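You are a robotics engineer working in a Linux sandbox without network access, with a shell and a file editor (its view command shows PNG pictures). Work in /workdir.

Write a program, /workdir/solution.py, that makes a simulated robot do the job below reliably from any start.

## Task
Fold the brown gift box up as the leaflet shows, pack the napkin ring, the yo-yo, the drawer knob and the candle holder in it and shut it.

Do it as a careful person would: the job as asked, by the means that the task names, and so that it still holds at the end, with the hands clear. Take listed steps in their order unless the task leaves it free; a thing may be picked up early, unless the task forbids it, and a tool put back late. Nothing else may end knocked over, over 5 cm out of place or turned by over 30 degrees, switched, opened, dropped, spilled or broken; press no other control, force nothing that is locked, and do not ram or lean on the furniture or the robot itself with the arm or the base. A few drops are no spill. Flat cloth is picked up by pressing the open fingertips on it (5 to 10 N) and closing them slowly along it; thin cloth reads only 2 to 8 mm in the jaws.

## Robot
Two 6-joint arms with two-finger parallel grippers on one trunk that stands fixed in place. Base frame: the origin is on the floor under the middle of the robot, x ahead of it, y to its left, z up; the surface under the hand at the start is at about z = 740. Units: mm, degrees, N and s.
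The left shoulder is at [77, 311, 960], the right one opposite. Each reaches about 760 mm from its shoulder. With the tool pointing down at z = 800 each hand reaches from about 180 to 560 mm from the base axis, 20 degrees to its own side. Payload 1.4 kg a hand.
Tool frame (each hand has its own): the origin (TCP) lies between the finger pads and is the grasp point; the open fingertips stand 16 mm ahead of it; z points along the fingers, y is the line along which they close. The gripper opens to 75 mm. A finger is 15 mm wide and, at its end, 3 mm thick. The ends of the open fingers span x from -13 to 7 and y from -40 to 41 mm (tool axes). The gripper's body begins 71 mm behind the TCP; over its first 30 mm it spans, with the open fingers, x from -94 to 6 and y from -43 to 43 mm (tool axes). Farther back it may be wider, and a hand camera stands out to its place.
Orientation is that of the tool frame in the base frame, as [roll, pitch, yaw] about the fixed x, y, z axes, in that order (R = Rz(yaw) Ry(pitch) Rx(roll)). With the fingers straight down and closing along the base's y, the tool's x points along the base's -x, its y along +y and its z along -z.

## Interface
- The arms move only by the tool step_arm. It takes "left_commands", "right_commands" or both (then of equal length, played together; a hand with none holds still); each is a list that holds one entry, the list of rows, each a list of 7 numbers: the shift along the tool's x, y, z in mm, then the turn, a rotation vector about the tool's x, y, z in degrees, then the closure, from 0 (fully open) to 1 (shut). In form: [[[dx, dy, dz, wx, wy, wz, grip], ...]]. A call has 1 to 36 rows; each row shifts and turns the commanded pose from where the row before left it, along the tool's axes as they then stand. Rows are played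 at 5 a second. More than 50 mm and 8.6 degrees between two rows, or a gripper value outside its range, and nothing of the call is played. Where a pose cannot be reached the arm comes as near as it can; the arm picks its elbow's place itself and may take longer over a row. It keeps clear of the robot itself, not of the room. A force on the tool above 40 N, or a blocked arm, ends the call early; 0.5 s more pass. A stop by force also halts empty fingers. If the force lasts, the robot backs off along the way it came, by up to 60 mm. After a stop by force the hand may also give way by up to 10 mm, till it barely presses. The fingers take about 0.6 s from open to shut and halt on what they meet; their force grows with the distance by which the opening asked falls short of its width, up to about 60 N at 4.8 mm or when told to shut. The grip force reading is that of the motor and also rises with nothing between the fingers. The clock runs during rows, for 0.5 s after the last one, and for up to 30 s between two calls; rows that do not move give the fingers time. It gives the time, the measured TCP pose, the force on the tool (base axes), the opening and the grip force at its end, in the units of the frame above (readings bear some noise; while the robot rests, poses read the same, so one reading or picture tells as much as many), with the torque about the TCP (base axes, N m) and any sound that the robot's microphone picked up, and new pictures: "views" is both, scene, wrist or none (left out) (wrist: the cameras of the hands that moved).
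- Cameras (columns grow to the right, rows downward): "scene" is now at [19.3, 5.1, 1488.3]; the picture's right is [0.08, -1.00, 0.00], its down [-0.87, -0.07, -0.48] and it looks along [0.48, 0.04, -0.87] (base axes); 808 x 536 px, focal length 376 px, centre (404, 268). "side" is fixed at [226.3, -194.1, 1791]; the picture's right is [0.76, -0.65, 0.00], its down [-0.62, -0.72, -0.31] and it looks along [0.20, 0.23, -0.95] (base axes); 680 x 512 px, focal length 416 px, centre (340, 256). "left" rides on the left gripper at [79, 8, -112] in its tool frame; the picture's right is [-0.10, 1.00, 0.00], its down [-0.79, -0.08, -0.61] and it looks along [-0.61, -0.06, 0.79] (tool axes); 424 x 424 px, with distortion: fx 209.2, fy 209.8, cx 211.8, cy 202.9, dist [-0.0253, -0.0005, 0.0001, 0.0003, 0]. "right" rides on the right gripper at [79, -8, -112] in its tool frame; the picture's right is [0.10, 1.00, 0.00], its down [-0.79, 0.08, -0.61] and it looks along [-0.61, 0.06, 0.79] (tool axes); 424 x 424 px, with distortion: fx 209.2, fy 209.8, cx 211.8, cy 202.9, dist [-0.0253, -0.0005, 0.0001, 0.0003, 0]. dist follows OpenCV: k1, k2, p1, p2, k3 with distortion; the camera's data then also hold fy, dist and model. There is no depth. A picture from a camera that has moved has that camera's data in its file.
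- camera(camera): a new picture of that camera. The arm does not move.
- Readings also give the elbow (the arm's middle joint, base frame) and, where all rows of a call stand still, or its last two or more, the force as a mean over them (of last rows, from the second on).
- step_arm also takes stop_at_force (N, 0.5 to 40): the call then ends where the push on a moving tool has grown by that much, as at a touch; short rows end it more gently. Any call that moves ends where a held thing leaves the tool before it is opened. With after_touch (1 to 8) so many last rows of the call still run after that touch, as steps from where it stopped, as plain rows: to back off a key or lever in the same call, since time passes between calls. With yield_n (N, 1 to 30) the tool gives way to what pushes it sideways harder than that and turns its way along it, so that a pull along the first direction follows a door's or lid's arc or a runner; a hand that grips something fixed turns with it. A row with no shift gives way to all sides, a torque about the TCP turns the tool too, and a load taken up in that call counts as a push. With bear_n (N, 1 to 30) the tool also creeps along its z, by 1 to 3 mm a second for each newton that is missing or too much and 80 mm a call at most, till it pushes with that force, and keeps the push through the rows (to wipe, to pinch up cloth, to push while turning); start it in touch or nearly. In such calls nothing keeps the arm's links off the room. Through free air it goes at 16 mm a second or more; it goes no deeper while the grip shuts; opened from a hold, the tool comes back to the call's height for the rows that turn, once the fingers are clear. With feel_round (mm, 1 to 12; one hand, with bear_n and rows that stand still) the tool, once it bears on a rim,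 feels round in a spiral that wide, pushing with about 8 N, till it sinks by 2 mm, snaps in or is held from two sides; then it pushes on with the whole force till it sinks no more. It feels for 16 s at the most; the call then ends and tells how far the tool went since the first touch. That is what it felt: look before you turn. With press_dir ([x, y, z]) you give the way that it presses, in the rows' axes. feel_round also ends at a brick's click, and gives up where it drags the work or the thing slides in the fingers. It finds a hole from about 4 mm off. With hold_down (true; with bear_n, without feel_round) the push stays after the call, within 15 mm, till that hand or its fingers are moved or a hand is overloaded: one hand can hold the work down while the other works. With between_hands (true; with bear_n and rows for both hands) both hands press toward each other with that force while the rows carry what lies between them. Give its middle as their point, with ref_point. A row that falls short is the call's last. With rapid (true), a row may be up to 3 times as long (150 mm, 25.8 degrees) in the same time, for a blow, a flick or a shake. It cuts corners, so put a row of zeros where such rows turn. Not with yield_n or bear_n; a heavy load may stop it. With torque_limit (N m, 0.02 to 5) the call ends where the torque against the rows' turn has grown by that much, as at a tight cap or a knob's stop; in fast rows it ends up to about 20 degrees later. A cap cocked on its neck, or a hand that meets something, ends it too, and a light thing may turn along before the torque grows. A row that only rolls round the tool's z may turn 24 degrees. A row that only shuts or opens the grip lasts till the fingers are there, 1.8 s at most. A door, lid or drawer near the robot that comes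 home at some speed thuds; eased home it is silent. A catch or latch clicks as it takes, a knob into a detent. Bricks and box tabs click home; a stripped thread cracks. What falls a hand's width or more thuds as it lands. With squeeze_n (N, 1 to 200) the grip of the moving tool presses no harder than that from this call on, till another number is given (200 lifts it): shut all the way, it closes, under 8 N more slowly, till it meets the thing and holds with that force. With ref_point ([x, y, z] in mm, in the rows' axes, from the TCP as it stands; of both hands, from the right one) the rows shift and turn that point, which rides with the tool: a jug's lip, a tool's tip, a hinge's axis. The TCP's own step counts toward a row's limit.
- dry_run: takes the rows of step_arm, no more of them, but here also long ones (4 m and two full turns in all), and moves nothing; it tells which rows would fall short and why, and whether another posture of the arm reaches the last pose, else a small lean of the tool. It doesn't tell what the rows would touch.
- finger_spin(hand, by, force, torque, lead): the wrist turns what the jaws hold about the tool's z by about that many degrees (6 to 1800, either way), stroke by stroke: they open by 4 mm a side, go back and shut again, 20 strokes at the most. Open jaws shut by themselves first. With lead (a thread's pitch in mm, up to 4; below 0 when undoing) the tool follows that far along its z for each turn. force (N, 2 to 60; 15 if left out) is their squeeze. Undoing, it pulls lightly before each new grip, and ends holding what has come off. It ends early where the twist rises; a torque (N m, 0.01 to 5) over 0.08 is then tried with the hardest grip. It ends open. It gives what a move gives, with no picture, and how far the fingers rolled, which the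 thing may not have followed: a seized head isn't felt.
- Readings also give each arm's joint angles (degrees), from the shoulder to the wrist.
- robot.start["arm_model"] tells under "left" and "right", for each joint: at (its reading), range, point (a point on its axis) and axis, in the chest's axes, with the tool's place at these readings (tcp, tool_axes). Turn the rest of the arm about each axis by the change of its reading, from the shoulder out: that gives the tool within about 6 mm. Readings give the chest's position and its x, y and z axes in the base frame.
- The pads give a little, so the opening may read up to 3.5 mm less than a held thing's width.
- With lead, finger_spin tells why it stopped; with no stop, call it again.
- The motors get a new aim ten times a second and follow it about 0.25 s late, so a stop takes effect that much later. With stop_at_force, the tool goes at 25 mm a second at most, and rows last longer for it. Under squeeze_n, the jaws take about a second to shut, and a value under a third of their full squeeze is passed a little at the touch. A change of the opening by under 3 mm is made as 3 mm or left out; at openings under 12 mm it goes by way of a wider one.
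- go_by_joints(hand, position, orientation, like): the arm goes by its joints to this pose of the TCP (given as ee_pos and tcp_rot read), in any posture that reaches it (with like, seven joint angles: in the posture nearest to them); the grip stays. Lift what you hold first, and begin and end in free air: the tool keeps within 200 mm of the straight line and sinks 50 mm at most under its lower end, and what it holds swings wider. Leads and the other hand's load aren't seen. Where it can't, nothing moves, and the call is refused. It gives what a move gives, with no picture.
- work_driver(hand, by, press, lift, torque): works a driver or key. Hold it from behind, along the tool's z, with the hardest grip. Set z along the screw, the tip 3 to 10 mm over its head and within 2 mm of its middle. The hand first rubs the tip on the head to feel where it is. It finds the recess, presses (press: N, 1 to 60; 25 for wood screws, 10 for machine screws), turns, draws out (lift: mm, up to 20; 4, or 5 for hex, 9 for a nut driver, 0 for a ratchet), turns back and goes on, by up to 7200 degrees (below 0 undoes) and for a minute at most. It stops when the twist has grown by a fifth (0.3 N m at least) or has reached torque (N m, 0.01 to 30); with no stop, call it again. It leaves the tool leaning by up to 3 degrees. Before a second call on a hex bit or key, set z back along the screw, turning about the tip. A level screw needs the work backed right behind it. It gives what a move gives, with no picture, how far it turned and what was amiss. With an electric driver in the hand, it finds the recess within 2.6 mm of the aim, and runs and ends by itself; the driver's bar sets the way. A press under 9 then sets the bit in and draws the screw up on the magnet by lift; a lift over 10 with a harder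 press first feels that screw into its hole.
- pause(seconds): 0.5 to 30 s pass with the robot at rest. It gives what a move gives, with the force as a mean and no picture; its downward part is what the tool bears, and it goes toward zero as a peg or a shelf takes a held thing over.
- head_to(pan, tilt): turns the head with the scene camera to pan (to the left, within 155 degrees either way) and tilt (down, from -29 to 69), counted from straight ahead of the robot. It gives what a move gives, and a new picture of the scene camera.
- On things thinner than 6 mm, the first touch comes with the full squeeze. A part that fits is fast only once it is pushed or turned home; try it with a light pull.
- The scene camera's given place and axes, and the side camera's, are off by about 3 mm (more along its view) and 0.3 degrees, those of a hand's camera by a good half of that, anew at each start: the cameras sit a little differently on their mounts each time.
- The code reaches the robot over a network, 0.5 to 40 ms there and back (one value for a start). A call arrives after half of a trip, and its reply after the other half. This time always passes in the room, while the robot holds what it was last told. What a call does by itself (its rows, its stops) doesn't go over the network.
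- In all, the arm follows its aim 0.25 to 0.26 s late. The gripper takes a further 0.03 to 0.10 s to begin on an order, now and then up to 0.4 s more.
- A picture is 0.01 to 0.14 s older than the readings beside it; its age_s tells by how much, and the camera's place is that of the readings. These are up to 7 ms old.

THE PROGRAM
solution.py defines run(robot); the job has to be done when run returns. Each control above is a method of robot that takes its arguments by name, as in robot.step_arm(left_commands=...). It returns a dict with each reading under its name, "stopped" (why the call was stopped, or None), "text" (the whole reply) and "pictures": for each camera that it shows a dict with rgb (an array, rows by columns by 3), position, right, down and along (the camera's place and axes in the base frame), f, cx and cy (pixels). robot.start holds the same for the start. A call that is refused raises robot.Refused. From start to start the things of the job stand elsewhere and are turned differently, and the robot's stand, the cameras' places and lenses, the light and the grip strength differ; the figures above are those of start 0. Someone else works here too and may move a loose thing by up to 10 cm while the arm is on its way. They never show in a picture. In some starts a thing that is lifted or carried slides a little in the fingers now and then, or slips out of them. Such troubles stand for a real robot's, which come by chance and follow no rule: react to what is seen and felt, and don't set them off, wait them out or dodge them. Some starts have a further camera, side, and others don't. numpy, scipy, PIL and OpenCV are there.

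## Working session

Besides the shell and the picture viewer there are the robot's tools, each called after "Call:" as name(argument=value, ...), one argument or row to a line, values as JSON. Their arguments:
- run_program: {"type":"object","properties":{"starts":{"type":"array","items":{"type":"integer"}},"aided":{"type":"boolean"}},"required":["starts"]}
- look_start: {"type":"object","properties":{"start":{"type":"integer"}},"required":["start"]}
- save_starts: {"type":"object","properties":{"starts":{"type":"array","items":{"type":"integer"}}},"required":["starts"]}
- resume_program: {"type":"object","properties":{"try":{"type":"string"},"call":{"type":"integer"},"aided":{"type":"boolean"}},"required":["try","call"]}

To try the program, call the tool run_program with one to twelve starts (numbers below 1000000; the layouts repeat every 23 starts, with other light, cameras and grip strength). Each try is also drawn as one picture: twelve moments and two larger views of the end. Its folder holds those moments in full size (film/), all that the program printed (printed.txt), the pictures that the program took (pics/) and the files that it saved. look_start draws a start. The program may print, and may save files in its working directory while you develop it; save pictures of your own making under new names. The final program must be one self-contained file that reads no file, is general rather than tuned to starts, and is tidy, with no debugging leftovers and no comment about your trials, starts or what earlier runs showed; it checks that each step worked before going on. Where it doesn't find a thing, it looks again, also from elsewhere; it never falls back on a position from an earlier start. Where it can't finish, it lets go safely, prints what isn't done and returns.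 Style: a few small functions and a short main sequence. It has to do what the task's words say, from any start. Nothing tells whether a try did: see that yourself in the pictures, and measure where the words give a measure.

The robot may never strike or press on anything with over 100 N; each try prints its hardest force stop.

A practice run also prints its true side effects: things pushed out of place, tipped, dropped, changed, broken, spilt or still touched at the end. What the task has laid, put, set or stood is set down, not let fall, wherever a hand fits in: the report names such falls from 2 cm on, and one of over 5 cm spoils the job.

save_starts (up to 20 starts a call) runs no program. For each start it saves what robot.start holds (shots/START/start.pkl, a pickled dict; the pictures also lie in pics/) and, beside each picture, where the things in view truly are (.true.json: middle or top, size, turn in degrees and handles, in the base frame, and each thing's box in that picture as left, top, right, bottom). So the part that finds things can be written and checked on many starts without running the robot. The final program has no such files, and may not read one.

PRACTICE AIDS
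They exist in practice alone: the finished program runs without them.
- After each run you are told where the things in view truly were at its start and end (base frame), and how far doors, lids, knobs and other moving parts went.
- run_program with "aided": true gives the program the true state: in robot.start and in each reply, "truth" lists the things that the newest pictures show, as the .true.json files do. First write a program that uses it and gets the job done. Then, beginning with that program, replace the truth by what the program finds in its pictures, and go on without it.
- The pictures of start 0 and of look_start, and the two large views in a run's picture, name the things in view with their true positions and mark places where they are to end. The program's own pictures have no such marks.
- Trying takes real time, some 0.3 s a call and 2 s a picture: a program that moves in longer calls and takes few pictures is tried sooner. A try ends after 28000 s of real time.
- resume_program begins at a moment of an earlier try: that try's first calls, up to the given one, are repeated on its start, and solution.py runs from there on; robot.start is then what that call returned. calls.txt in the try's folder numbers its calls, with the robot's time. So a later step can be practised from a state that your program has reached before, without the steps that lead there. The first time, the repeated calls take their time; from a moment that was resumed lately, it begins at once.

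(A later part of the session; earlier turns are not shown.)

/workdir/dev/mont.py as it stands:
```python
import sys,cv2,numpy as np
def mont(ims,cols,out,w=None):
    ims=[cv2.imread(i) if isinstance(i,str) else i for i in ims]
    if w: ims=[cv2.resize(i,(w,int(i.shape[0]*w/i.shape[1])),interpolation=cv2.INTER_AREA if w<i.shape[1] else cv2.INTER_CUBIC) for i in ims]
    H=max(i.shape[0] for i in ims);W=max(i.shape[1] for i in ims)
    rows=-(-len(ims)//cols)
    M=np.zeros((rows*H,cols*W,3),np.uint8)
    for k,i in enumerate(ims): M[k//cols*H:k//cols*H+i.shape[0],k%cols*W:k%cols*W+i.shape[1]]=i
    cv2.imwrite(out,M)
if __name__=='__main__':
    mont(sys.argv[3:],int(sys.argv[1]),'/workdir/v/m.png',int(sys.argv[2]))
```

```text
truly, parts that move: brown gift box left front ear turns from 90 (shut) to 0 (open) degrees: -0 at the start, -19.9 to 165.7 on the way, 89.6 at the end; brown gift box inner wall turns from 90 (shut) to 0 (open) degrees: -0 at the start, -0 to 110.5 on the way, 95.5 at the end; brown gift box wall top turns from 90 (shut) to 0 (open) degrees: -0 at the start, -0 to 83.6 on the way, 83.5 at the end; brown gift box front wall turns from 90 (shut) to 0 (open) degrees: -0 at the start, -0 to 90.5 on the way, 89.4 at the end; brown gift box left side turns from 90 (shut) to 0 (open) degrees: 0 at the start, 0 to 143.5 on the way, 89.2 at the end; brown gift box right front ear turns from 90 (shut) to 0 (open) degrees: -0 at the start, -15.4 to 163.1 on the way, 89.6 at the end; brown gift box right side turns from 90 (shut) to 0 (open) degrees: 0 at the start, -0.1 to 141.8 on the way, 88.8 at the end; brown gift box left back ear turns from 90 (shut) to 0 (open) degrees: 0 at the start, -19.8 to 165.6 on the way, 89.3 at the end
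Trouble: an arm was stopped
Trouble: a thing is no longer where it was
The box is folded, packed and shut.

start 137: the program ran to its end; ended at 1207 s after 657 calls; force stops 0; side effects: none; picture: runs/159_start137/film.png
truly, at the start (base frame, mm): brown gift box middle [462.0, -42.0, 741.0], turned -94.0 degrees; napkin ring middle [504.0, 182.0, 754.0], turned 20.0 degrees; brown gift box inside top [464.0, -42.0, 743.0], turned -94.0 degrees; yo-yo middle [315.0, 172.0, 754.0], turned 176.0 degrees; drawer knob middle [332.0, -376.0, 753.0], turned 78.0 degrees; candle holder middle [510.0, -264.0, 753.0], turned 33.0 degrees; brown gift box right front ear middle [367.0, -149.0, 741.0], turned to -0.0 degrees (shut 90.0, open 0.0); brown gift box inner wall middle [327.0, -32.0, 741.0], turned to 0.0 degrees (shut 90.0, open 0.0); brown gift box wall top middle [352.0, -34.0, 741.0], turned to -0.0 degrees (shut 90.0, open 0.0); brown gift box front wall middle [378.0, -36.0, 741.0], turned to -0.0 degrees (shut 90.0, open 0.0); brown gift box right side middle [454.0, -156.0, 741.0], turned to 0.0 degrees (shut 90.0, open 0.0); brown gift box left front ear middle [384.0, 78.0, 741.0], turned to -0.0 degrees (shut 90.0, open 0.0); brown gift box left side middle [471.0, 72.0, 741.0], turned to 0.0 degrees (shut 90.0, open 0.0); brown gift box right back ear middle [537.0, -162.0, 741.0], turned to 0.0 degrees (shut 90.0, open 0.0); brown gift box back wall middle [546.0, -49.0, 741.0], turned to -0.0 degrees (shut 90.0, open 0.0); brown gift box left back ear middle [554.0, 65.0, 741.0], turned to 0.0 degrees (shut 90.0, open 0.0)
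truly, at the end (base frame, mm): brown gift box middle [336.0, -4.0, 741.0], turned -180.0 degrees; napkin ring middle [322.0, 16.0, 757.0], turned -33.0 degrees; brown gift box inside top [336.0, -5.0, 743.0], turned -180.0 degrees; yo-yo middle [286.0, -15.0, 757.0], turned -141.0 degrees; drawer knob middle [377.0, 14.0, 756.0], turned 16.0 degrees; candle holder middle [355.0, -32.0, 756.0], turned -43.0 degrees; brown gift box back wall middle [336.0, -66.0, 764.0], turned to 87.3 degrees (shut 90.0, open 0.0); brown gift box right back ear middle [270.0, -63.0, 764.0], turned to 89.3 degrees (shut 90.0, open 0.0); brown gift box wall top middle [336.0, 55.0, 787.0], turned to 88.7 degrees (shut 90.0, open 0.0); brown gift box front wall middle [336.0, 58.0, 764.0], turned to 89.3 degrees (shut 90.0, open 0.0); brown gift box left back ear middle [403.0, -62.0, 764.0], turned to 89.3 degrees (shut 90.0, open 0.0); brown gift box right front ear middle [272.0, 54.0, 764.0], turned to 89.6 degrees (shut 90.0, open 0.0); brown gift box inner wall middle [336.0, 51.0, 765.0], turned to 90.4 degrees (shut 90.0, open 0.0); brown gift box lid flap middle [336.0, 47.0, 767.0], turned to 86.0 degrees (shut 90.0, open 0.0); brown gift box left front ear middle [399.0, 55.0, 764.0], turned to 89.6 degrees (shut 90.0, open 0.0); brown gift box lid middle [336.0, -11.0, 786.0], turned to 93.5 degrees (shut 90.0, open 0.0)
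truly, parts that move: brown gift box right front ear turns from 90 (shut) to 0 (open) degrees: -0 at the start, -10.1 to 160.7 on the way, 89.6 at the end; brown gift box inner wall turns from 90 (shut) to 0 (open) degrees: 0 at the start, 0 to 108.6 on the way, 90.4 at the end; brown gift box wall top turns from 90 (shut) to 0 (open) degrees: -0 at the start, -0 to 97.6 on the way, 88.7 at the end; brown gift box front wall turns from 90 (shut) to 0 (open) degrees: -0 at the start, -0 to 90.5 on the way, 89.3 at the end; brown gift box right side turns from 90 (shut) to 0 (open) degrees: 0 at the start, -0.1 to 139.4 on the way, 89.3 at the end; brown gift box left front ear turns from 90 (shut) to 0 (open) degrees: -0 at the start, -13 to 165.5 on the way, 89.6 at the end; brown gift box left side turns from 90 (shut) to 0 (open) degrees: 0 at the start, -0.1 to 140.8 on the way, 89.3 at the end; brown gift box right back ear turns from 90 (shut) to 0 (open) degrees: 0 at the start, -10 to 166.9 on the way, 89.3 at the end
Trouble: a thing is no longer where it was
The box is folded, packed and shut.

start 138: the program ran to its end; ended at 1190 s after 629 calls; force stops 0; side effects: none; picture: runs/159_start138/film.png
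truly, at the start (base frame, mm): brown gift box middle [464.0, 7.0, 741.0], turned -107.0 degrees; napkin ring middle [530.0, 198.0, 754.0], turned 26.0 degrees; brown gift box inside top [465.0, 7.0, 743.0], turned -107.0 degrees; yo-yo middle [494.0, 307.0, 754.0], turned -94.0 degrees; drawer knob middle [302.0, -273.0, 753.0], turned 10.0 degrees; candle holder middle [458.0, -277.0, 753.0], turned 16.0 degrees; brown gift box inner wall middle [334.0, 47.0, 741.0], turned to 0.0 degrees (shut 90.0, open 0.0); brown gift box wall top middle [359.0, 40.0, 741.0], turned to -0.0 degrees (shut 90.0, open 0.0); brown gift box left front ear middle [414.0, 142.0, 741.0], turned to -0.0 degrees (shut 90.0, open 0.0); brown gift box front wall middle [383.0, 32.0, 741.0], turned to -0.0 degrees (shut 90.0, open 0.0); brown gift box right front ear middle [347.0, -76.0, 741.0], turned to -0.0 degrees (shut 90.0, open 0.0); brown gift box left side middle [497.0, 116.0, 741.0], turned to 0.0 degrees (shut 90.0, open 0.0); brown gift box right side middle [430.0, -102.0, 741.0], turned to 0.0 degrees (shut 90.0, open 0.0); brown gift box right back ear middle [510.0, -126.0, 741.0], turned to 0.0 degrees (shut 90.0, open 0.0); brown gift box left back ear middle [577.0, 91.0, 741.0], turned to 0.0 degrees (shut 90.0, open 0.0); brown gift box back wall middle [544.0, -18.0, 741.0], turned to -0.0 degrees (shut 90.0, open 0.0)
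truly, at the end (base frame, mm): brown gift box middle [342.0, -3.0, 741.0], turned 180.0 degrees; napkin ring middle [328.0, 14.0, 757.0], turned -18.0 degrees; brown gift box inside top [342.0, -5.0, 743.0], turned 180.0 degrees; yo-yo middle [290.0, -14.0, 757.0], turned -48.0 degrees; drawer knob middle [386.0, 13.0, 756.0], turned -52.0 degrees; candle holder middle [361.0, -32.0, 756.0], turned -41.0 degrees; brown gift box back wall middle [342.0, -66.0, 764.0], turned to 87.3 degrees (shut 90.0, open 0.0); brown gift box right back ear middle [276.0, -61.0, 764.0], turned to 89.4 degrees (shut 90.0, open 0.0); brown gift box wall top middle [343.0, 55.0, 786.0], turned to 90.7 degrees (shut 90.0, open 0.0); brown gift box front wall middle [343.0, 59.0, 764.0], turned to 89.3 degrees (shut 90.0, open 0.0); brown gift box left back ear middle [408.0, -62.0, 764.0], turned to 89.4 degrees (shut 90.0, open 0.0); brown gift box right front ear middle [279.0, 56.0, 764.0], turned to 89.6 degrees (shut 90.0, open 0.0); brown gift box inner wall middle [343.0, 51.0, 764.0], turned to 88.4 degrees (shut 90.0, open 0.0); brown gift box lid flap middle [343.0, 47.0, 765.0], turned to 85.3 degrees (shut 90.0, open 0.0); brown gift box left front ear middle [406.0, 55.0, 764.0], turned to 89.6 degrees (shut 90.0, open 0.0); brown gift box lid middle [342.0, -10.0, 785.0], turned to 94.3 degrees (shut 90.0, open 0.0)
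truly, parts that move: brown gift box inner wall turns from 90 (shut) to 0 (open) degrees: 0 at the start, 0 to 108.4 on the way, 88.4 at the end; brown gift box wall top turns from 90 (shut) to 0 (open) degrees: -0 at the start, -0 to 97.5 on the way, 90.7 at the end; brown gift box left front ear turns from 90 (shut) to 0 (open) degrees: -0 at the start, -17.7 to 164.6 on the way, 89.6 at the end; brown gift box front wall turns from 90 (shut) to 0 (open) degrees: -0 at the start, -0 to 90.5 on the way, 89.3 at the end; brown gift box right front ear turns from 90 (shut) to 0 (open) degrees: -0 at the start, -10.5 to 161.9 on the way, 89.6 at the end; brown gift box left side turns from 90 (shut) to 0 (open) degrees: 0 at the start, -0.1 to 142.7 on the way, 89.4 at the end; brown gift box right side turns from 90 (shut) to 0 (open) degrees: 0 at the start, -0.1 to 139.5 on the way, 89.4 at the end; brown gift box right back ear turns from 90 (shut) to 0 (open) degrees: 0 at the start, -10.5 to 165.8 on the way, 89.4 at the end
The box is folded, packed and shut.

start 139: the program ran to its end; ended at 1256 s after 682 calls; force stops 0; side effects: none; picture: runs/159_start139/film.png
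truly, at the start (base frame, mm): brown gift box middle [315.0, -69.0, 741.0], turned -80.0 degrees; napkin ring middle [374.0, 238.0, 754.0], turned -19.0 degrees; brown gift box inside top [317.0, -69.0, 743.0], turned -80.0 degrees; yo-yo middle [262.0, 174.0, 754.0], turned 93.0 degrees; drawer knob middle [336.0, -310.0, 753.0], turned 1.0 degrees; candle holder middle [253.0, -388.0, 753.0], turned -74.0 degrees; brown gift box right side middle [335.0, -182.0, 741.0], turned to 0.0 degrees (shut 90.0, open 0.0); brown gift box left side middle [295.0, 43.0, 741.0], turned to 0.0 degrees (shut 90.0, open 0.0); brown gift box left back ear middle [378.0, 57.0, 741.0], turned to 0.0 degrees (shut 90.0, open 0.0); brown gift box right front ear middle [250.0, -197.0, 741.0], turned to -0.0 degrees (shut 90.0, open 0.0); brown gift box right back ear middle [418.0, -167.0, 741.0], turned to 0.0 degrees (shut 90.0, open 0.0); brown gift box left front ear middle [210.0, 28.0, 741.0], turned to -0.0 degrees (shut 90.0, open 0.0); brown gift box left lid wing middle [461.0, 62.0, 741.0], turned to 0.0 degrees (shut 90.0, open 0.0); brown gift box back wall middle [398.0, -55.0, 741.0], turned to -0.0 degrees (shut 90.0, open 0.0); brown gift box front wall middle [232.0, -84.0, 741.0], turned to -0.0 degrees (shut 90.0, open 0.0); brown gift box wall top middle [207.0, -89.0, 741.0], turned to -0.0 degrees (shut 90.0, open 0.0)
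truly, at the end (base frame, mm): brown gift box middle [343.0, 3.0, 741.0], turned -179.0 degrees; napkin ring middle [332.0, 20.0, 757.0], turned -72.0 degrees; brown gift box inside top [343.0, 1.0, 743.0], turned -179.0 degrees; yo-yo middle [290.0, -8.0, 757.0], turned 72.0 degrees; drawer knob middle [385.0, 22.0, 756.0], turned -61.0 degrees; candle holder middle [367.0, -17.0, 756.0], turned -125.0 degrees; brown gift box back wall middle [344.0, -60.0, 764.0], turned to 87.3 degrees (shut 90.0, open 0.0); brown gift box wall top middle [343.0, 61.0, 787.0], turned to 86.3 degrees (shut 90.0, open 0.0); box leaflet middle [650.0, 249.0, 873.0], turned -85.0 degrees; brown gift box right back ear middle [278.0, -56.0, 764.0], turned to 89.3 degrees (shut 90.0, open 0.0); brown gift box front wall middle [343.0, 65.0, 764.0], turned to 89.3 degrees (shut 90.0, open 0.0); brown gift box right front ear middle [279.0, 61.0, 764.0], turned to 89.6 degrees (shut 90.0, open 0.0); brown gift box inner wall middle [343.0, 58.0, 765.0], turned to 92.8 degrees (shut 90.0, open 0.0); brown gift box left back ear middle [410.0, -55.0, 764.0], turned to 89.3 degrees (shut 90.0, open 0.0); brown gift box lid flap middle [343.0, 53.0, 767.0], turned to 86.0 degrees (shut 90.0, open 0.0); brown gift box left front ear middle [406.0, 62.0, 764.0], turned to 89.6 degrees (shut 90.0, open 0.0)
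truly, parts that move: brown gift box right side turns from 90 (shut) to 0 (open) degrees: 0 at the start, -0.1 to 141.1 on the way, 89.3 at the end; brown gift box left side turns from 90 (shut) to 0 (open) degrees: 0 at the start, -0.1 to 141.7 on the way, 89.3 at the end; brown gift box left back ear turns from 90 (shut) to 0 (open) degrees: 0 at the start, -15 to 167.3 on the way, 89.3 at the end; brown gift box right front ear turns from 90 (shut) to 0 (open) degrees: -0 at the start, -13.8 to 162.3 on the way, 89.6 at the end; brown gift box right back ear turns from 90 (shut) to 0 (open) degrees: 0 at the start, -13.8 to 167.2 on the way, 89.3 at the end; brown gift box left front ear turns from 90 (shut) to 0 (open) degrees: -0 at the start, -15 to 161.7 on the way, 89.6 at the end; brown gift box left lid wing turns from 90 (shut) to 0 (open) degrees: 0 at the start, 0 to 172 on the way, 98.7 at the end; brown gift box back wall turns from 90 (shut) to 0 (open) degrees: -0 at the start, -0.2 to 90.6 on the way, 87.3 at the end
Trouble: a thing is no longer where it was
Trouble: an arm was stopped
The box is folded, packed and shut.

start 140: the program ran to its end; ended at 1191 s after 649 calls; force stops 0; side effects: none; picture: runs/159_start140/film.png
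truly, at the start (base frame, mm): brown gift box middle [397.0, -61.0, 741.0], turned -101.0 degrees; napkin ring middle [423.0, 174.0, 754.0], turned -96.0 degrees; brown gift box inside top [399.0, -61.0, 743.0], turned -101.0 degrees; yo-yo middle [515.0, 100.0, 754.0], turned -94.0 degrees; drawer knob middle [543.0, -315.0, 753.0], turned -135.0 degrees; candle holder middle [448.0, -270.0, 753.0], turned 28.0 degrees; brown gift box left front ear middle [334.0, 67.0, 741.0], turned to -0.0 degrees (shut 90.0, open 0.0); brown gift box left side middle [419.0, 51.0, 741.0], turned to 0.0 degrees (shut 90.0, open 0.0); brown gift box front wall middle [314.0, -45.0, 741.0], turned to -0.0 degrees (shut 90.0, open 0.0); brown gift box wall top middle [289.0, -40.0, 741.0], turned to -0.0 degrees (shut 90.0, open 0.0); brown gift box inner wall middle [264.0, -35.0, 741.0], turned to 0.0 degrees (shut 90.0, open 0.0); brown gift box left back ear middle [501.0, 35.0, 741.0], turned to 0.0 degrees (shut 90.0, open 0.0); brown gift box back wall middle [480.0, -77.0, 741.0], turned to -0.0 degrees (shut 90.0, open 0.0); brown gift box right front ear middle [290.0, -156.0, 741.0], turned to -0.0 degrees (shut 90.0, open 0.0); brown gift box right side middle [376.0, -173.0, 741.0], turned to 0.0 degrees (shut 90.0, open 0.0); brown gift box left lid wing middle [580.0, 9.0, 741.0], turned to 0.0 degrees (shut 90.0, open 0.0)
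truly, at the end (base frame, mm): brown gift box middle [339.0, -8.0, 741.0], turned 179.0 degrees; brown gift box inside top [339.0, -10.0, 743.0], turned 179.0 degrees; yo-yo middle [286.0, -19.0, 757.0], turned -30.0 degrees; drawer knob middle [380.0, 10.0, 756.0], turned 144.0 degrees; candle holder middle [360.0, -32.0, 756.0], turned -24.0 degrees; brown gift box back wall middle [338.0, -71.0, 764.0], turned to 87.3 degrees (shut 90.0, open 0.0); brown gift box right back ear middle [272.0, -66.0, 764.0], turned to 89.4 degrees (shut 90.0, open 0.0); brown gift box wall top middle [340.0, 50.0, 786.0], turned to 91.1 degrees (shut 90.0, open 0.0); brown gift box front wall middle [340.0, 53.0, 764.0], turned to 89.3 degrees (shut 90.0, open 0.0); brown gift box right front ear middle [277.0, 51.0, 764.0], turned to 89.6 degrees (shut 90.0, open 0.0); brown gift box left back ear middle [405.0, -68.0, 764.0], turned to 89.4 degrees (shut 90.0, open 0.0); brown gift box inner wall middle [340.0, 46.0, 764.0], turned to 88.0 degrees (shut 90.0, open 0.0); brown gift box lid flap middle [340.0, 42.0, 766.0], turned to 85.6 degrees (shut 90.0, open 0.0); brown gift box left front ear middle [403.0, 49.0, 764.0], turned to 89.6 degrees (shut 90.0, open 0.0); brown gift box lid middle [339.0, -15.0, 785.0], turned to 93.9 degrees (shut 90.0, open 0.0); brown gift box right lid wing middle [255.0, -12.0, 769.0], turned to 100.0 degrees (shut 90.0, open 0.0)
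truly, parts that move: brown gift box left front ear turns from 90 (shut) to 0 (open) degrees: -0 at the start, -21.6 to 161.9 on the way, 89.6 at the end; brown gift box left side turns from 90 (shut) to 0 (open) degrees: 0 at the start, -0.1 to 144.3 on the way, 89.4 at the end; brown gift box front wall turns from 90 (shut) to 0 (open) degrees: -0 at the start, -0 to 90.5 on the way, 89.3 at the end; brown gift box wall top turns from 90 (shut) to 0 (open) degrees: -0 at the start, -0 to 98.1 on the way, 91.1 at the end; brown gift box inner wall turns from 90 (shut) to 0 (open) degrees: 0 at the start, 0 to 106.8 on the way, 88 at the end; brown gift box left back ear turns from 90 (shut) to 0 (open) degrees: 0 at the start, -21.6 to 169.4 on the way, 89.4 at the end; brown gift box back wall turns from 90 (shut) to 0 (open) degrees: -0 at the start, -0.2 to 90.6 on the way, 87.3 at the end; brown gift box right front ear turns from 90 (shut) to 0 (open) degrees: -0 at the start, -15.6 to 160.8 on the way, 89.6 at the end
The box is folded, packed and shut.

start 141: the program ran to its end; ended at 1189 s after 636 calls; force stops 0; side effects: none; picture: runs/159_start141/film.png
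truly, at the start (base frame, mm): brown gift box middle [391.0, -45.0, 741.0], turned -92.0 degrees; napkin ring middle [543.0, 216.0, 754.0], turned -150.0 degrees; brown gift box inside top [393.0, -45.0, 743.0], turned -92.0 degrees; yo-yo middle [321.0, 174.0, 754.0], turned -76.0 degrees; drawer knob middle [587.0, -268.0, 753.0], turned -73.0 degrees; candle holder middle [376.0, -261.0, 753.0], turned 103.0 degrees; brown gift box left front ear middle [308.0, 71.0, 741.0], turned to -0.0 degrees (shut 90.0, open 0.0); brown gift box left side middle [394.0, 69.0, 741.0], turned to 0.0 degrees (shut 90.0, open 0.0); brown gift box front wall middle [307.0, -43.0, 741.0], turned to -0.0 degrees (shut 90.0, open 0.0); brown gift box wall top middle [281.0, -42.0, 741.0], turned to -0.0 degrees (shut 90.0, open 0.0); brown gift box inner wall middle [256.0, -42.0, 741.0], turned to -0.0 degrees (shut 90.0, open 0.0); brown gift box left back ear middle [478.0, 66.0, 741.0], turned to 0.0 degrees (shut 90.0, open 0.0); brown gift box right front ear middle [301.0, -157.0, 741.0], turned to -0.0 degrees (shut 90.0, open 0.0); brown gift box right side middle [388.0, -159.0, 741.0], turned to 0.0 degrees (shut 90.0, open 0.0); brown gift box back wall middle [476.0, -48.0, 741.0], turned to -0.0 degrees (shut 90.0, open 0.0); brown gift box left lid wing middle [560.0, 54.0, 741.0], turned to 0.0 degrees (shut 90.0, open 0.0)
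truly, at the end (base frame, mm): brown gift box middle [335.0, -7.0, 741.0], turned -180.0 degrees; brown gift box inside top [335.0, -9.0, 743.0], turned -180.0 degrees; yo-yo middle [280.0, -16.0, 757.0], turned -32.0 degrees; drawer knob middle [374.0, 11.0, 756.0], turned -159.0 degrees; brown gift box back wall middle [335.0, -70.0, 764.0], turned to 87.2 degrees (shut 90.0, open 0.0); brown gift box wall top middle [335.0, 52.0, 787.0], turned to 89.1 degrees (shut 90.0, open 0.0); brown gift box front wall middle [335.0, 55.0, 764.0], turned to 89.3 degrees (shut 90.0, open 0.0); brown gift box right front ear middle [272.0, 51.0, 764.0], turned to 89.6 degrees (shut 90.0, open 0.0); brown gift box inner wall middle [335.0, 48.0, 765.0], turned to 90.0 degrees (shut 90.0, open 0.0); brown gift box lid flap middle [335.0, 43.0, 768.0], turned to 86.8 degrees (shut 90.0, open 0.0); brown gift box left back ear middle [402.0, -65.0, 764.0], turned to 89.3 degrees (shut 90.0, open 0.0); brown gift box left front ear middle [398.0, 52.0, 764.0], turned to 89.6 degrees (shut 90.0, open 0.0); box leaflet middle [703.0, 301.0, 873.0], turned -86.0 degrees; brown gift box lid middle [335.0, -14.0, 787.0], turned to 92.7 degrees (shut 90.0, open 0.0); brown gift box right lid wing middle [250.0, -11.0, 770.0], turned to 97.4 degrees (shut 90.0, open 0.0)
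truly, parts that move: brown gift box left front ear turns from 90 (shut) to 0 (open) degrees: -0 at the start, -13.3 to 159.8 on the way, 89.6 at the end; brown gift box left side turns from 90 (shut) to 0 (open) degrees: 0 at the start, -0.1 to 140.9 on the way, 89.3 at the end; brown gift box front wall turns from 90 (shut) to 0 (open) degrees: -0 at the start, -0 to 90.5 on the way, 89.3 at the end; brown gift box wall top turns from 90 (shut) to 0 (open) degrees: -0 at the start, -0.2 to 97.6 on the way, 89.1 at the end; brown gift box inner wall turns from 90 (shut) to 0 (open) degrees: -0 at the start, -0 to 111.2 on the way, 90 at the end; brown gift box left back ear turns from 90 (shut) to 0 (open) degrees: 0 at the start, -13.3 to 165.8 on the way, 89.3 at the end; brown gift box right front ear turns from 90 (shut) to 0 (open) degrees: -0 at the start, -5.1 to 160.8 on the way, 89.6 at the end; brown gift box right side turns from 90 (shut) to 0 (open) degrees: 0 at the start, -0.1 to 137 on the way, 89.1 at the end
The box is folded, packed and shut.

start 142: the program ran to its end; ended at 1187 s after 639 calls; force stops 0; side effects: none; picture: runs/159_start142/film.png
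truly, at the start (base frame, mm): brown gift box middle [392.0, -94.0, 741.0], turned -83.0 degrees; napkin ring middle [282.0, 159.0, 754.0], turned 81.0 degrees; brown gift box inside top [394.0, -94.0, 743.0], turned -83.0 degrees; yo-yo middle [441.0, 161.0, 754.0], turned 50.0 degrees; drawer knob middle [285.0, -317.0, 753.0], turned 143.0 degrees; candle holder middle [534.0, -308.0, 753.0], turned -82.0 degrees; brown gift box right front ear middle [320.0, -218.0, 741.0], turned to -0.0 degrees (shut 90.0, open 0.0); brown gift box left front ear middle [292.0, 8.0, 741.0], turned to -0.0 degrees (shut 90.0, open 0.0); brown gift box right side middle [407.0, -207.0, 741.0], turned to 0.0 degrees (shut 90.0, open 0.0); brown gift box left side middle [378.0, 19.0, 741.0], turned to 0.0 degrees (shut 90.0, open 0.0); brown gift box wall top middle [283.0, -108.0, 741.0], turned to -0.0 degrees (shut 90.0, open 0.0); brown gift box front wall middle [308.0, -104.0, 741.0], turned to -0.0 degrees (shut 90.0, open 0.0); brown gift box inner wall middle [258.0, -111.0, 741.0], turned to 0.0 degrees (shut 90.0, open 0.0); brown gift box right back ear middle [489.0, -196.0, 741.0], turned to 0.0 degrees (shut 90.0, open 0.0); brown gift box left back ear middle [461.0, 30.0, 741.0], turned to 0.0 degrees (shut 90.0, open 0.0); brown gift box back wall middle [476.0, -83.0, 741.0], turned to -0.0 degrees (shut 90.0, open 0.0)
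truly, at the end (base frame, mm): brown gift box middle [329.0, -23.0, 741.0], turned -179.0 degrees; napkin ring middle [317.0, -5.0, 757.0], turned 27.0 degrees; brown gift box inside top [329.0, -24.0, 743.0], turned -179.0 degrees; yo-yo middle [277.0, -29.0, 757.0], turned 97.0 degrees; drawer knob middle [373.0, -2.0, 756.0], turned 83.0 degrees; candle holder middle [351.0, -45.0, 756.0], turned -159.0 degrees; brown gift box back wall middle [330.0, -85.0, 764.0], turned to 87.5 degrees (shut 90.0, open 0.0); box leaflet middle [679.0, 343.0, 873.0], turned -76.0 degrees; brown gift box left back ear middle [396.0, -80.0, 764.0], turned to 89.5 degrees (shut 90.0, open 0.0); brown gift box wall top middle [329.0, 36.0, 787.0], turned to 89.9 degrees (shut 90.0, open 0.0); brown gift box front wall middle [329.0, 39.0, 764.0], turned to 89.3 degrees (shut 90.0, open 0.0); brown gift box right front ear middle [266.0, 35.0, 764.0], turned to 89.6 degrees (shut 90.0, open 0.0); brown gift box inner wall middle [329.0, 32.0, 764.0], turned to 89.2 degrees (shut 90.0, open 0.0); brown gift box left front ear middle [392.0, 36.0, 764.0], turned to 89.6 degrees (shut 90.0, open 0.0); brown gift box lid flap middle [329.0, 28.0, 762.0], turned to 83.7 degrees (shut 90.0, open 0.0); brown gift box lid middle [329.0, -30.0, 783.0], turned to 95.9 degrees (shut 90.0, open 0.0)
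truly, parts that move: brown gift box right front ear turns from 90 (shut) to 0 (open) degrees: -0 at the start, -11.2 to 160.9 on the way, 89.6 at the end; brown gift box left front ear turns from 90 (shut) to 0 (open) degrees: -0 at the start, -15.2 to 164.6 on the way, 89.6 at the end; brown gift box right side turns from 90 (shut) to 0 (open) degrees: 0 at the start, -0.1 to 139.9 on the way, 89.8 at the end; brown gift box left side turns from 90 (shut) to 0 (open) degrees: 0 at the start, -0.1 to 141.8 on the way, 89.8 at the end; brown gift box wall top turns from 90 (shut) to 0 (open) degrees: -0 at the start, -0 to 97.6 on the way, 89.9 at the end; brown gift box front wall turns from 90 (shut) to 0 (open) degrees: -0 at the start, -0 to 90.5 on the way, 89.3 at the end; brown gift box inner wall turns from 90 (shut) to 0 (open) degrees: 0 at the start, 0 to 108.1 on the way, 89.2 at the end; brown gift box right back ear turns from 90 (shut) to 0 (open) degrees: 0 at the start, -11.1 to 163.7 on the way, 89.5 at the end
Trouble: a thing is no longer where it was
The box is folded, packed and shut.

start 143: the program ran to its end; ended at 1266 s after 677 calls; force stops 0; side effects: none; picture: runs/159_start143/film.png
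truly, at the start (base frame, mm): brown gift box middle [337.0, 38.0, 741.0], turned -73.0 degrees; napkin ring middle [250.0, 224.0, 754.0], turned 79.0 degrees; brown gift box inside top [338.0, 39.0, 743.0], turned -73.0 degrees; yo-yo middle [374.0, 356.0, 754.0], turned -119.0 degrees; drawer knob middle [444.0, -117.0, 753.0], turned -161.0 degrees; candle holder middle [281.0, -197.0, 753.0], turned -131.0 degrees; brown gift box right front ear middle [288.0, -96.0, 741.0], turned to -0.0 degrees (shut 90.0, open 0.0); brown gift box right side middle [371.0, -71.0, 741.0], turned to 0.0 degrees (shut 90.0, open 0.0); brown gift box front wall middle [256.0, 13.0, 741.0], turned to -0.0 degrees (shut 90.0, open 0.0); brown gift box wall top middle [232.0, 6.0, 741.0], turned to -0.0 degrees (shut 90.0, open 0.0); brown gift box inner wall middle [207.0, -2.0, 741.0], turned to 0.0 degrees (shut 90.0, open 0.0); brown gift box left side middle [303.0, 147.0, 741.0], turned to 0.0 degrees (shut 90.0, open 0.0); brown gift box right back ear middle [451.0, -46.0, 741.0], turned to 0.0 degrees (shut 90.0, open 0.0); brown gift box left front ear middle [220.0, 121.0, 741.0], turned to -0.0 degrees (shut 90.0, open 0.0); brown gift box left back ear middle [383.0, 172.0, 741.0], turned to 0.0 degrees (shut 90.0, open 0.0); brown gift box back wall middle [417.0, 63.0, 741.0], turned to -0.0 degrees (shut 90.0, open 0.0)
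truly, at the end (base frame, mm): brown gift box middle [352.0, 3.0, 741.0], turned -179.0 degrees; napkin ring middle [337.0, 23.0, 757.0], turned 25.0 degrees; brown gift box inside top [352.0, 2.0, 743.0], turned -179.0 degrees; yo-yo middle [302.0, -8.0, 757.0], turned -74.0 degrees; drawer knob middle [392.0, 26.0, 756.0], turned 135.0 degrees; candle holder middle [374.0, -19.0, 756.0], turned -175.0 degrees; brown gift box wall top middle [351.0, 62.0, 787.0], turned to 90.0 degrees (shut 90.0, open 0.0); brown gift box back wall middle [353.0, -59.0, 764.0], turned to 87.3 degrees (shut 90.0, open 0.0); brown gift box front wall middle [350.0, 65.0, 764.0], turned to 89.3 degrees (shut 90.0, open 0.0); brown gift box inner wall middle [351.0, 58.0, 764.0], turned to 89.1 degrees (shut 90.0, open 0.0); brown gift box lid flap middle [351.0, 54.0, 765.0], turned to 85.5 degrees (shut 90.0, open 0.0); brown gift box left back ear middle [419.0, -54.0, 764.0], turned to 89.4 degrees (shut 90.0, open 0.0); brown gift box left front ear middle [414.0, 63.0, 764.0], turned to 89.6 degrees (shut 90.0, open 0.0); box leaflet middle [710.0, 379.0, 873.0], turned -72.0 degrees; brown gift box lid middle [352.0, -4.0, 785.0], turned to 94.1 degrees (shut 90.0, open 0.0); brown gift box right lid wing middle [269.0, -3.0, 769.0], turned to 102.6 degrees (shut 90.0, open 0.0)
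truly, parts that move: brown gift box right front ear turns from 90 (shut) to 0 (open) degrees: -0 at the start, -15.6 to 160.1 on the way, 89.6 at the end; brown gift box right side turns from 90 (shut) to 0 (open) degrees: 0 at the start, -0.1 to 142 on the way, 89.4 at the end; brown gift box front wall turns from 90 (shut) to 0 (open) degrees: -0 at the start, -0 to 90.5 on the way, 89.3 at the end; brown gift box wall top turns from 90 (shut) to 0 (open) degrees: -0 at the start, -0 to 92.6 on the way, 90 at the end; brown gift box inner wall turns from 90 (shut) to 0 (open) degrees: 0 at the start, 0 to 107 on the way, 89.1 at the end; brown gift box left side turns from 90 (shut) to 0 (open) degrees: 0 at the start, -0.1 to 139.8 on the way, 89.4 at the end; brown gift box right back ear turns from 90 (shut) to 0 (open) degrees: 0 at the start, -15.5 to 163.9 on the way, 89.4 at the end; brown gift box left front ear turns from 90 (shut) to 0 (open) degrees: -0 at the start, -11.2 to 162.9 on the way, 89.6 at the end
The box is folded, packed and shut.

start 147: the program ran to its end; ended at 1161 s after 625 calls; force stops 0; side effects: none; picture: runs/159_start147/film.png
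truly, at the start (base frame, mm): brown gift box middle [408.0, -135.0, 741.0], turned -64.0 degrees; napkin ring middle [454.0, 169.0, 754.0], turned 12.0 degrees; brown gift box inside top [409.0, -134.0, 743.0], turned -64.0 degrees; yo-yo middle [358.0, 172.0, 754.0], turned 93.0 degrees; drawer knob middle [327.0, -356.0, 753.0], turned -112.0 degrees; candle holder middle [425.0, -428.0, 753.0], turned -164.0 degrees; brown gift box left front ear middle [280.0, -70.0, 741.0], turned to -0.0 degrees (shut 90.0, open 0.0); brown gift box left side middle [358.0, -32.0, 741.0], turned to 0.0 degrees (shut 90.0, open 0.0); brown gift box wall top middle [309.0, -183.0, 741.0], turned to -0.0 degrees (shut 90.0, open 0.0); brown gift box inner wall middle [286.0, -194.0, 741.0], turned to 0.0 degrees (shut 90.0, open 0.0); brown gift box front wall middle [332.0, -172.0, 741.0], turned to -0.0 degrees (shut 90.0, open 0.0); brown gift box right front ear middle [379.0, -276.0, 741.0], turned to -0.0 degrees (shut 90.0, open 0.0); brown gift box left back ear middle [433.0, 4.0, 741.0], turned to 0.0 degrees (shut 90.0, open 0.0); brown gift box right side middle [457.0, -238.0, 741.0], turned to 0.0 degrees (shut 90.0, open 0.0); brown gift box back wall middle [484.0, -98.0, 741.0], turned to -0.0 degrees (shut 90.0, open 0.0); brown gift box right back ear middle [533.0, -201.0, 741.0], turned to 0.0 degrees (shut 90.0, open 0.0)
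truly, at the end (base frame, mm): brown gift box middle [336.0, 1.0, 741.0], turned -180.0 degrees; napkin ring middle [323.0, 18.0, 757.0], turned -44.0 degrees; brown gift box inside top [336.0, -1.0, 743.0], turned -180.0 degrees; yo-yo middle [283.0, -17.0, 757.0], turned 139.0 degrees; drawer knob middle [382.0, 16.0, 756.0], turned -165.0 degrees; candle holder middle [356.0, -26.0, 756.0], turned 149.0 degrees; brown gift box wall top middle [336.0, 60.0, 786.0], turned to 91.1 degrees (shut 90.0, open 0.0); brown gift box back wall middle [337.0, -62.0, 764.0], turned to 87.4 degrees (shut 90.0, open 0.0); brown gift box front wall middle [336.0, 63.0, 764.0], turned to 89.3 degrees (shut 90.0, open 0.0); brown gift box right front ear middle [273.0, 59.0, 764.0], turned to 89.6 degrees (shut 90.0, open 0.0); brown gift box inner wall middle [336.0, 56.0, 764.0], turned to 88.0 degrees (shut 90.0, open 0.0); brown gift box lid flap middle [336.0, 51.0, 763.0], turned to 84.4 degrees (shut 90.0, open 0.0); brown gift box left back ear middle [403.0, -57.0, 764.0], turned to 89.4 degrees (shut 90.0, open 0.0); brown gift box left front ear middle [399.0, 60.0, 764.0], turned to 89.6 degrees (shut 90.0, open 0.0); brown gift box lid middle [336.0, -6.0, 784.0], turned to 95.2 degrees (shut 90.0, open 0.0); box leaflet middle [711.0, 282.0, 873.0], turned -74.0 degrees
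truly, parts that move: brown gift box left front ear turns from 90 (shut) to 0 (open) degrees: -0 at the start, -24.5 to 163.7 on the way, 89.6 at the end; brown gift box left side turns from 90 (shut) to 0 (open) degrees: 0 at the start, -0.1 to 145.1 on the way, 89.6 at the end; brown gift box wall top turns from 90 (shut) to 0 (open) degrees: -0 at the start, -0 to 97.2 on the way, 91.1 at the end; brown gift box inner wall turns from 90 (shut) to 0 (open) degrees: 0 at the start, 0 to 107.9 on the way, 88 at the end; brown gift box front wall turns from 90 (shut) to 0 (open) degrees: -0 at the start, -0 to 90.6 on the way, 89.3 at the end; brown gift box right front ear turns from 90 (shut) to 0 (open) degrees: -0 at the start, -7.1 to 160.7 on the way, 89.6 at the end; brown gift box left back ear turns from 90 (shut) to 0 (open) degrees: 0 at the start, -24.5 to 167.1 on the way, 89.4 at the end; brown gift box right side turns from 90 (shut) to 0 (open) degrees: 0 at the start, -0.1 to 137.9 on the way, 89.7 at the end
The box is folded, packed and shut.

start 151: the program ran to its end; ended at 1367 s after 714 calls; force stops 0; side effects: none; picture: runs/159_start151/film.png
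truly, at the start (base frame, mm): brown gift box middle [426.0, -241.0, 741.0], turned 86.0 degrees; napkin ring middle [550.0, -31.0, 754.0], turned 88.0 degrees; brown gift box inside top [425.0, -241.0, 743.0], turned 86.0 degrees; yo-yo middle [536.0, 98.0, 754.0], turned 177.0 degrees; drawer knob middle [673.0, -316.0, 753.0], turned 163.0 degrees; candle holder middle [380.0, -447.0, 753.0], turned -84.0 degrees; brown gift box left back ear middle [334.0, -348.0, 741.0], turned to 0.0 degrees (shut 90.0, open 0.0); brown gift box left side middle [418.0, -355.0, 741.0], turned to 0.0 degrees (shut 90.0, open 0.0); brown gift box left lid wing middle [253.0, -332.0, 741.0], turned to 0.0 degrees (shut 90.0, open 0.0); brown gift box back wall middle [342.0, -235.0, 741.0], turned to -0.0 degrees (shut 90.0, open 0.0); brown gift box lid middle [264.0, -229.0, 741.0], turned to -0.0 degrees (shut 90.0, open 0.0); brown gift box left front ear middle [504.0, -361.0, 741.0], turned to -0.0 degrees (shut 90.0, open 0.0); brown gift box lid flap middle [189.0, -223.0, 741.0], turned to -0.0 degrees (shut 90.0, open 0.0); brown gift box front wall middle [510.0, -247.0, 741.0], turned to -0.0 degrees (shut 90.0, open 0.0); brown gift box wall top middle [536.0, -249.0, 741.0], turned to -0.0 degrees (shut 90.0, open 0.0); brown gift box right back ear middle [352.0, -121.0, 741.0], turned to 0.0 degrees (shut 90.0, open 0.0)
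truly, at the end (base frame, mm): brown gift box middle [344.0, -2.0, 741.0], turned 180.0 degrees; napkin ring middle [334.0, 12.0, 757.0], turned 62.0 degrees; brown gift box inside top [344.0, -4.0, 743.0], turned 180.0 degrees; yo-yo middle [296.0, -15.0, 757.0], turned -118.0 degrees; drawer knob middle [388.0, 15.0, 756.0], turned 26.0 degrees; candle holder middle [364.0, -30.0, 756.0], turned -171.0 degrees; brown gift box back wall middle [344.0, -65.0, 764.0], turned to 87.3 degrees (shut 90.0, open 0.0); brown gift box right back ear middle [278.0, -60.0, 764.0], turned to 89.4 degrees (shut 90.0, open 0.0); brown gift box wall top middle [344.0, 57.0, 786.0], turned to 91.0 degrees (shut 90.0, open 0.0); brown gift box front wall middle [344.0, 60.0, 764.0], turned to 89.3 degrees (shut 90.0, open 0.0); brown gift box left back ear middle [410.0, -61.0, 764.0], turned to 89.4 degrees (shut 90.0, open 0.0); brown gift box right front ear middle [281.0, 57.0, 764.0], turned to 89.6 degrees (shut 90.0, open 0.0); brown gift box inner wall middle [344.0, 53.0, 764.0], turned to 88.1 degrees (shut 90.0, open 0.0); brown gift box lid flap middle [344.0, 48.0, 766.0], turned to 85.8 degrees (shut 90.0, open 0.0); brown gift box left front ear middle [407.0, 56.0, 764.0], turned to 89.6 degrees (shut 90.0, open 0.0); brown gift box lid middle [344.0, -9.0, 785.0], turned to 93.7 degrees (shut 90.0, open 0.0)
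truly, parts that move: brown gift box left back ear turns from 90 (shut) to 0 (open) degrees: 0 at the start, -26.5 to 163.6 on the way, 89.4 at the end; brown gift box left side turns from 90 (shut) to 0 (open) degrees: 0 at the start, -0.1 to 145.9 on the way, 89.3 at the end; brown gift box left lid wing turns from 90 (shut) to 0 (open) degrees: 0 at the start, 0 to 172 on the way, 101.9 at the end; brown gift box back wall turns from 90 (shut) to 0 (open) degrees: -0 at the start, -0.3 to 90.6 on the way, 87.3 at the end; brown gift box lid turns from 90 (shut) to 0 (open) degrees: -0 at the start, -0.4 to 93.7 on the way, 93.7 at the end; brown gift box left front ear turns from 90 (shut) to 0 (open) degrees: -0 at the start, -26.5 to 160.2 on the way, 89.6 at the end; brown gift box lid flap turns from 90 (shut) to 0 (open) degrees: -0 at the start, -0 to 104 on the way, 85.8 at the end; brown gift box front wall turns from 90 (shut) to 0 (open) degrees: -0 at the start, -0.2 to 90.6 on the way, 89.3 at the end
Trouble: an arm was stopped
Trouble: an arm was stopped
The box is folded, packed and shut.
```

```bash
cd /workdir && python3 dev/ends.py 159; cat dev/ends.py | head -30
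```

```text
import sys,glob,cv2,numpy as np,json
sys.path.insert(0,'/workdir/dev')
from mont import mont
ims=[]
for d in sorted(glob.glob(f'/workdir/runs/{sys.argv[1]}_*')):
    fs=sorted(glob.glob(d+'/pics/*_scene.png'), key=lambda f:int(f.split('/')[-1].split('_')[0]))
    pair=[]
    for f in fs[-2:]:
        c=json.load(open(f[:-4]+'.json')); c=c.get('camera',c)
        v=(np.array([340,-25,760])-c['position'])@np.c_[c['right'],c['down'],c['along']]
        u=(v[:2]/v[2]*c['f']+(c['cx'],c['cy'])).astype(int)
        im=cv2.imread(f)[u[1]-58:u[1]+58,u[0]-(58 if not pair else 58):u[0]+(58 if not pair else 34)]
        pair.append(cv2.resize(im,None,fx=1.8,fy=1.8,interpolation=cv2.INTER_CUBIC))
    im=np.hstack(pair); cv2.putText(im,d.split('start')[-1],(3,16),0,.55,(0,0,255),2); ims.append(im)
mont(ims,4,'/workdir/v/m.png')
```

View /workdir/v/m.png

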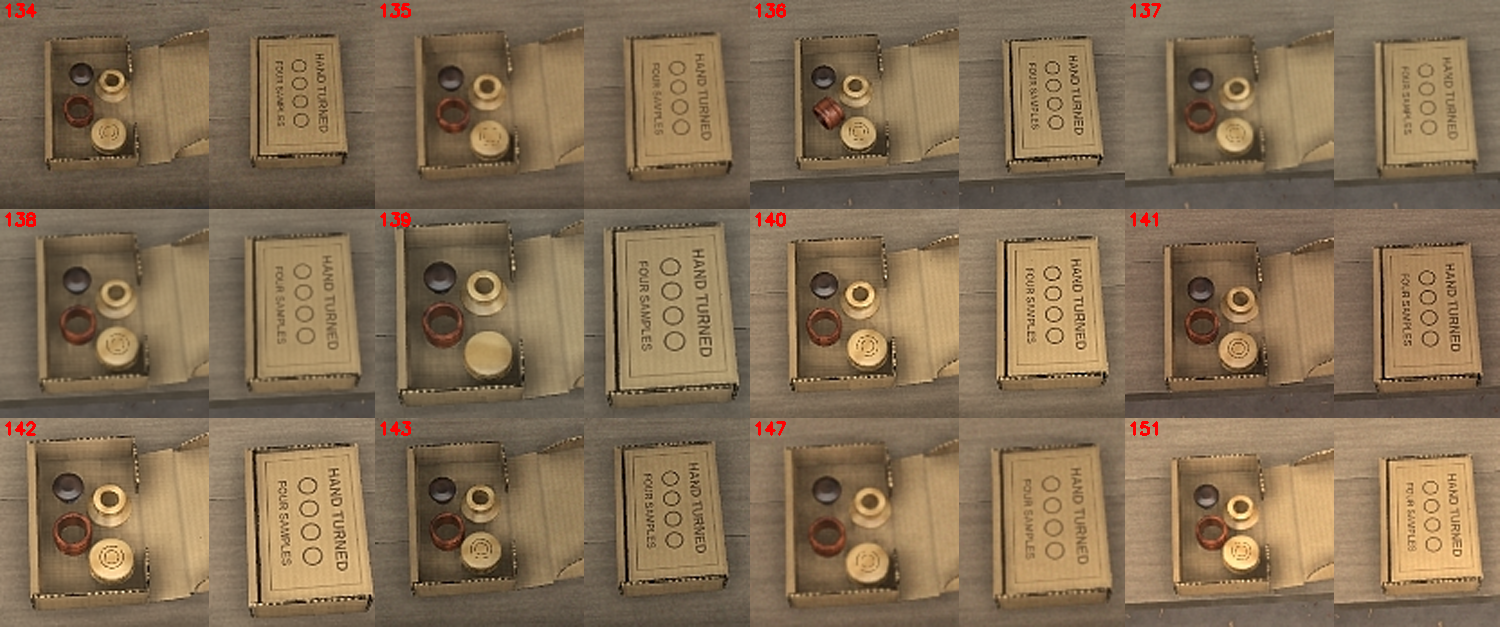

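```bash
cd /workdir && for s in 136 139 151; do echo == $s; cat runs/159_start$s/printed.txt; awk '{ if (NF>4) print }' runs/159_start$s/calls.txt | cut -c1-200 | head; grep -n go_by runs/159_start$s/calls.txt; ls runs/159_start$s | head -20 | tr '\n' ' '; echo; done
```

```text
== 136
Trouble: an arm was stopped
Trouble: a thing is no longer where it was
The box is folded, packed and shut.
503:503 958.1 s go_by_joints
505:505 959.9 s go_by_joints
calls.txt film film.png pics printed.txt solution.py 
== 139
Trouble: a thing is no longer where it was
Trouble: an arm was stopped
The box is folded, packed and shut.
111:111 163.1 s go_by_joints
113:113 164.9 s go_by_joints
calls.txt film film.png pics printed.txt solution.py 
== 151
Trouble: an arm was stopped
Trouble: an arm was stopped
The box is folded, packed and shut.
104:104 173.9 s go_by_joints
107:107 177.9 s go_by_joints
423:423 856.0 s go_by_joints
426:426 862.3 s go_by_joints
642:642 1232.5 s go_by_joints
644:644 1235.8 s go_by_joints
calls.txt film film.png pics printed.txt solution.py 
```

```bash
cd /workdir && python3 - <<'EOF'
import glob,cv2,sys,numpy as np
sys.path.insert(0,'dev')
from mont import mont
ims=[]
for s,calls in ((136,[505]),(139,[113]),(151,[107]),(151,[426]),(151,[644])):
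    fs=sorted(glob.glob(f'runs/159_start{s}/pics/*_scene.png'), key=lambda f:int(f.split('/')[-1].split('_')[0]))
    n=[int(f.split('/')[-1].split('_')[0]) for f in fs]
    cams=[int(l.split()[0]) for l in open(f'runs/159_start{s}/calls.txt') if 'camera' in l]
    allp=sorted(glob.glob(f'runs/159_start{s}/pics/*.png'), key=lambda f:int(f.split('/')[-1].split('_')[0]))
    print(s,len(cams),len(allp),n[:40] if s==139 else '')
    c=calls[0]
    i=min(k for k in range(len(n)) if n[k]>c)
    for k in (i-1,i):
        im=cv2.imread(fs[k])[90:400,130:700]; cv2.putText(im,f'{s} {n[k]}',(3,20),0,.7,(0,0,255),2); ims.append(cv2.resize(im,None,fx=.66,fy=.66,interpolation=cv2.INTER_AREA))
mont(ims,4,'v/m.png')
EOF
sed -n '492,507p' runs/159_start136/calls.txt | tr '\n' ';'; echo; sed -n '100,114p' runs/159_start139/calls.txt | tr '\n' ';'; echo;  sed -n '92,108p;415,427p;632,645p' runs/159_start151/calls.txt | tr '\n' ';'
```

```text
136 58 63 
139 59 64 [0, 1, 5, 17, 29, 56, 65, 92, 118, 138, 163, 185, 205, 216, 226, 244, 262, 299, 332, 354, 375, 387, 398, 410, 455, 466, 503, 542, 554, 587, 608, 629, 650, 671, 732]
151 58 63 
151 58 63 
151 58 63 
492 939.4 s step_arm;493 940.5 s step_arm;494 940.5 s camera;495 941.9 s step_arm;496 943.0 s step_arm;497 944.6 s step_arm;498 945.7 s step_arm;499 948.8 s step_arm;500 951.3 s step_arm;501 955.0 s step_arm;502 957.3 s step_arm;503 958.1 s go_by_joints;504 959.2 s step_arm;505 959.9 s go_by_joints;506 959.9 s camera;507 962.8 s step_arm;
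100 145.6 s step_arm;101 145.6 s camera;102 147.0 s step_arm;103 148.1 s step_arm;104 149.6 s step_arm;105 150.7 s step_arm;106 153.4 s step_arm;107 154.5 s step_arm;108 155.9 s step_arm;109 159.6 s step_arm;110 162.3 s step_arm;111 163.1 s go_by_joints;112 164.2 s step_arm;113 164.9 s go_by_joints;114 164.9 s camera;
92 145.8 s step_arm;93 146.9 s step_arm;94 149.9 s step_arm;95 151.7 s step_arm;96 153.3 s step_arm;97 154.5 s step_arm;98 157.4 s step_arm;99 159.2 s step_arm;100 163.3 s step_arm;101 167.1 s step_arm;102 168.8 s step_arm;103 173.2 s step_arm;104 173.9 s go_by_joints;105 175.4 s step_arm;106 177.2 s step_arm;107 177.9 s go_by_joints;108 178.0 s camera;415 836.3 s step_arm;416 837.4 s step_arm;417 839.4 s step_arm;418 842.3 s step_arm;419 845.5 s step_arm;420 849.6 s step_arm;421 851.2 s step_arm;422 855.3 s step_arm;423 856.0 s go_by_joints;424 858.8 s step_arm;425 861.5 s step_arm;426 862.3 s go_by_joints;427 862.3 s camera;632 1215.7 s step_arm;633 1215.7 s camera;634 1217.1 s step_arm;635 1218.2 s step_arm;636 1219.8 s step_arm;637 1220.9 s step_arm;638 1223.7 s step_arm;639 1226.9 s step_arm;640 1230.6 s step_arm;641 1231.8 s step_arm;642 1232.5 s go_by_joints;643 1235.1 s step_arm;644 1235.8 s go_by_joints;645 1235.8 s camera;
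```

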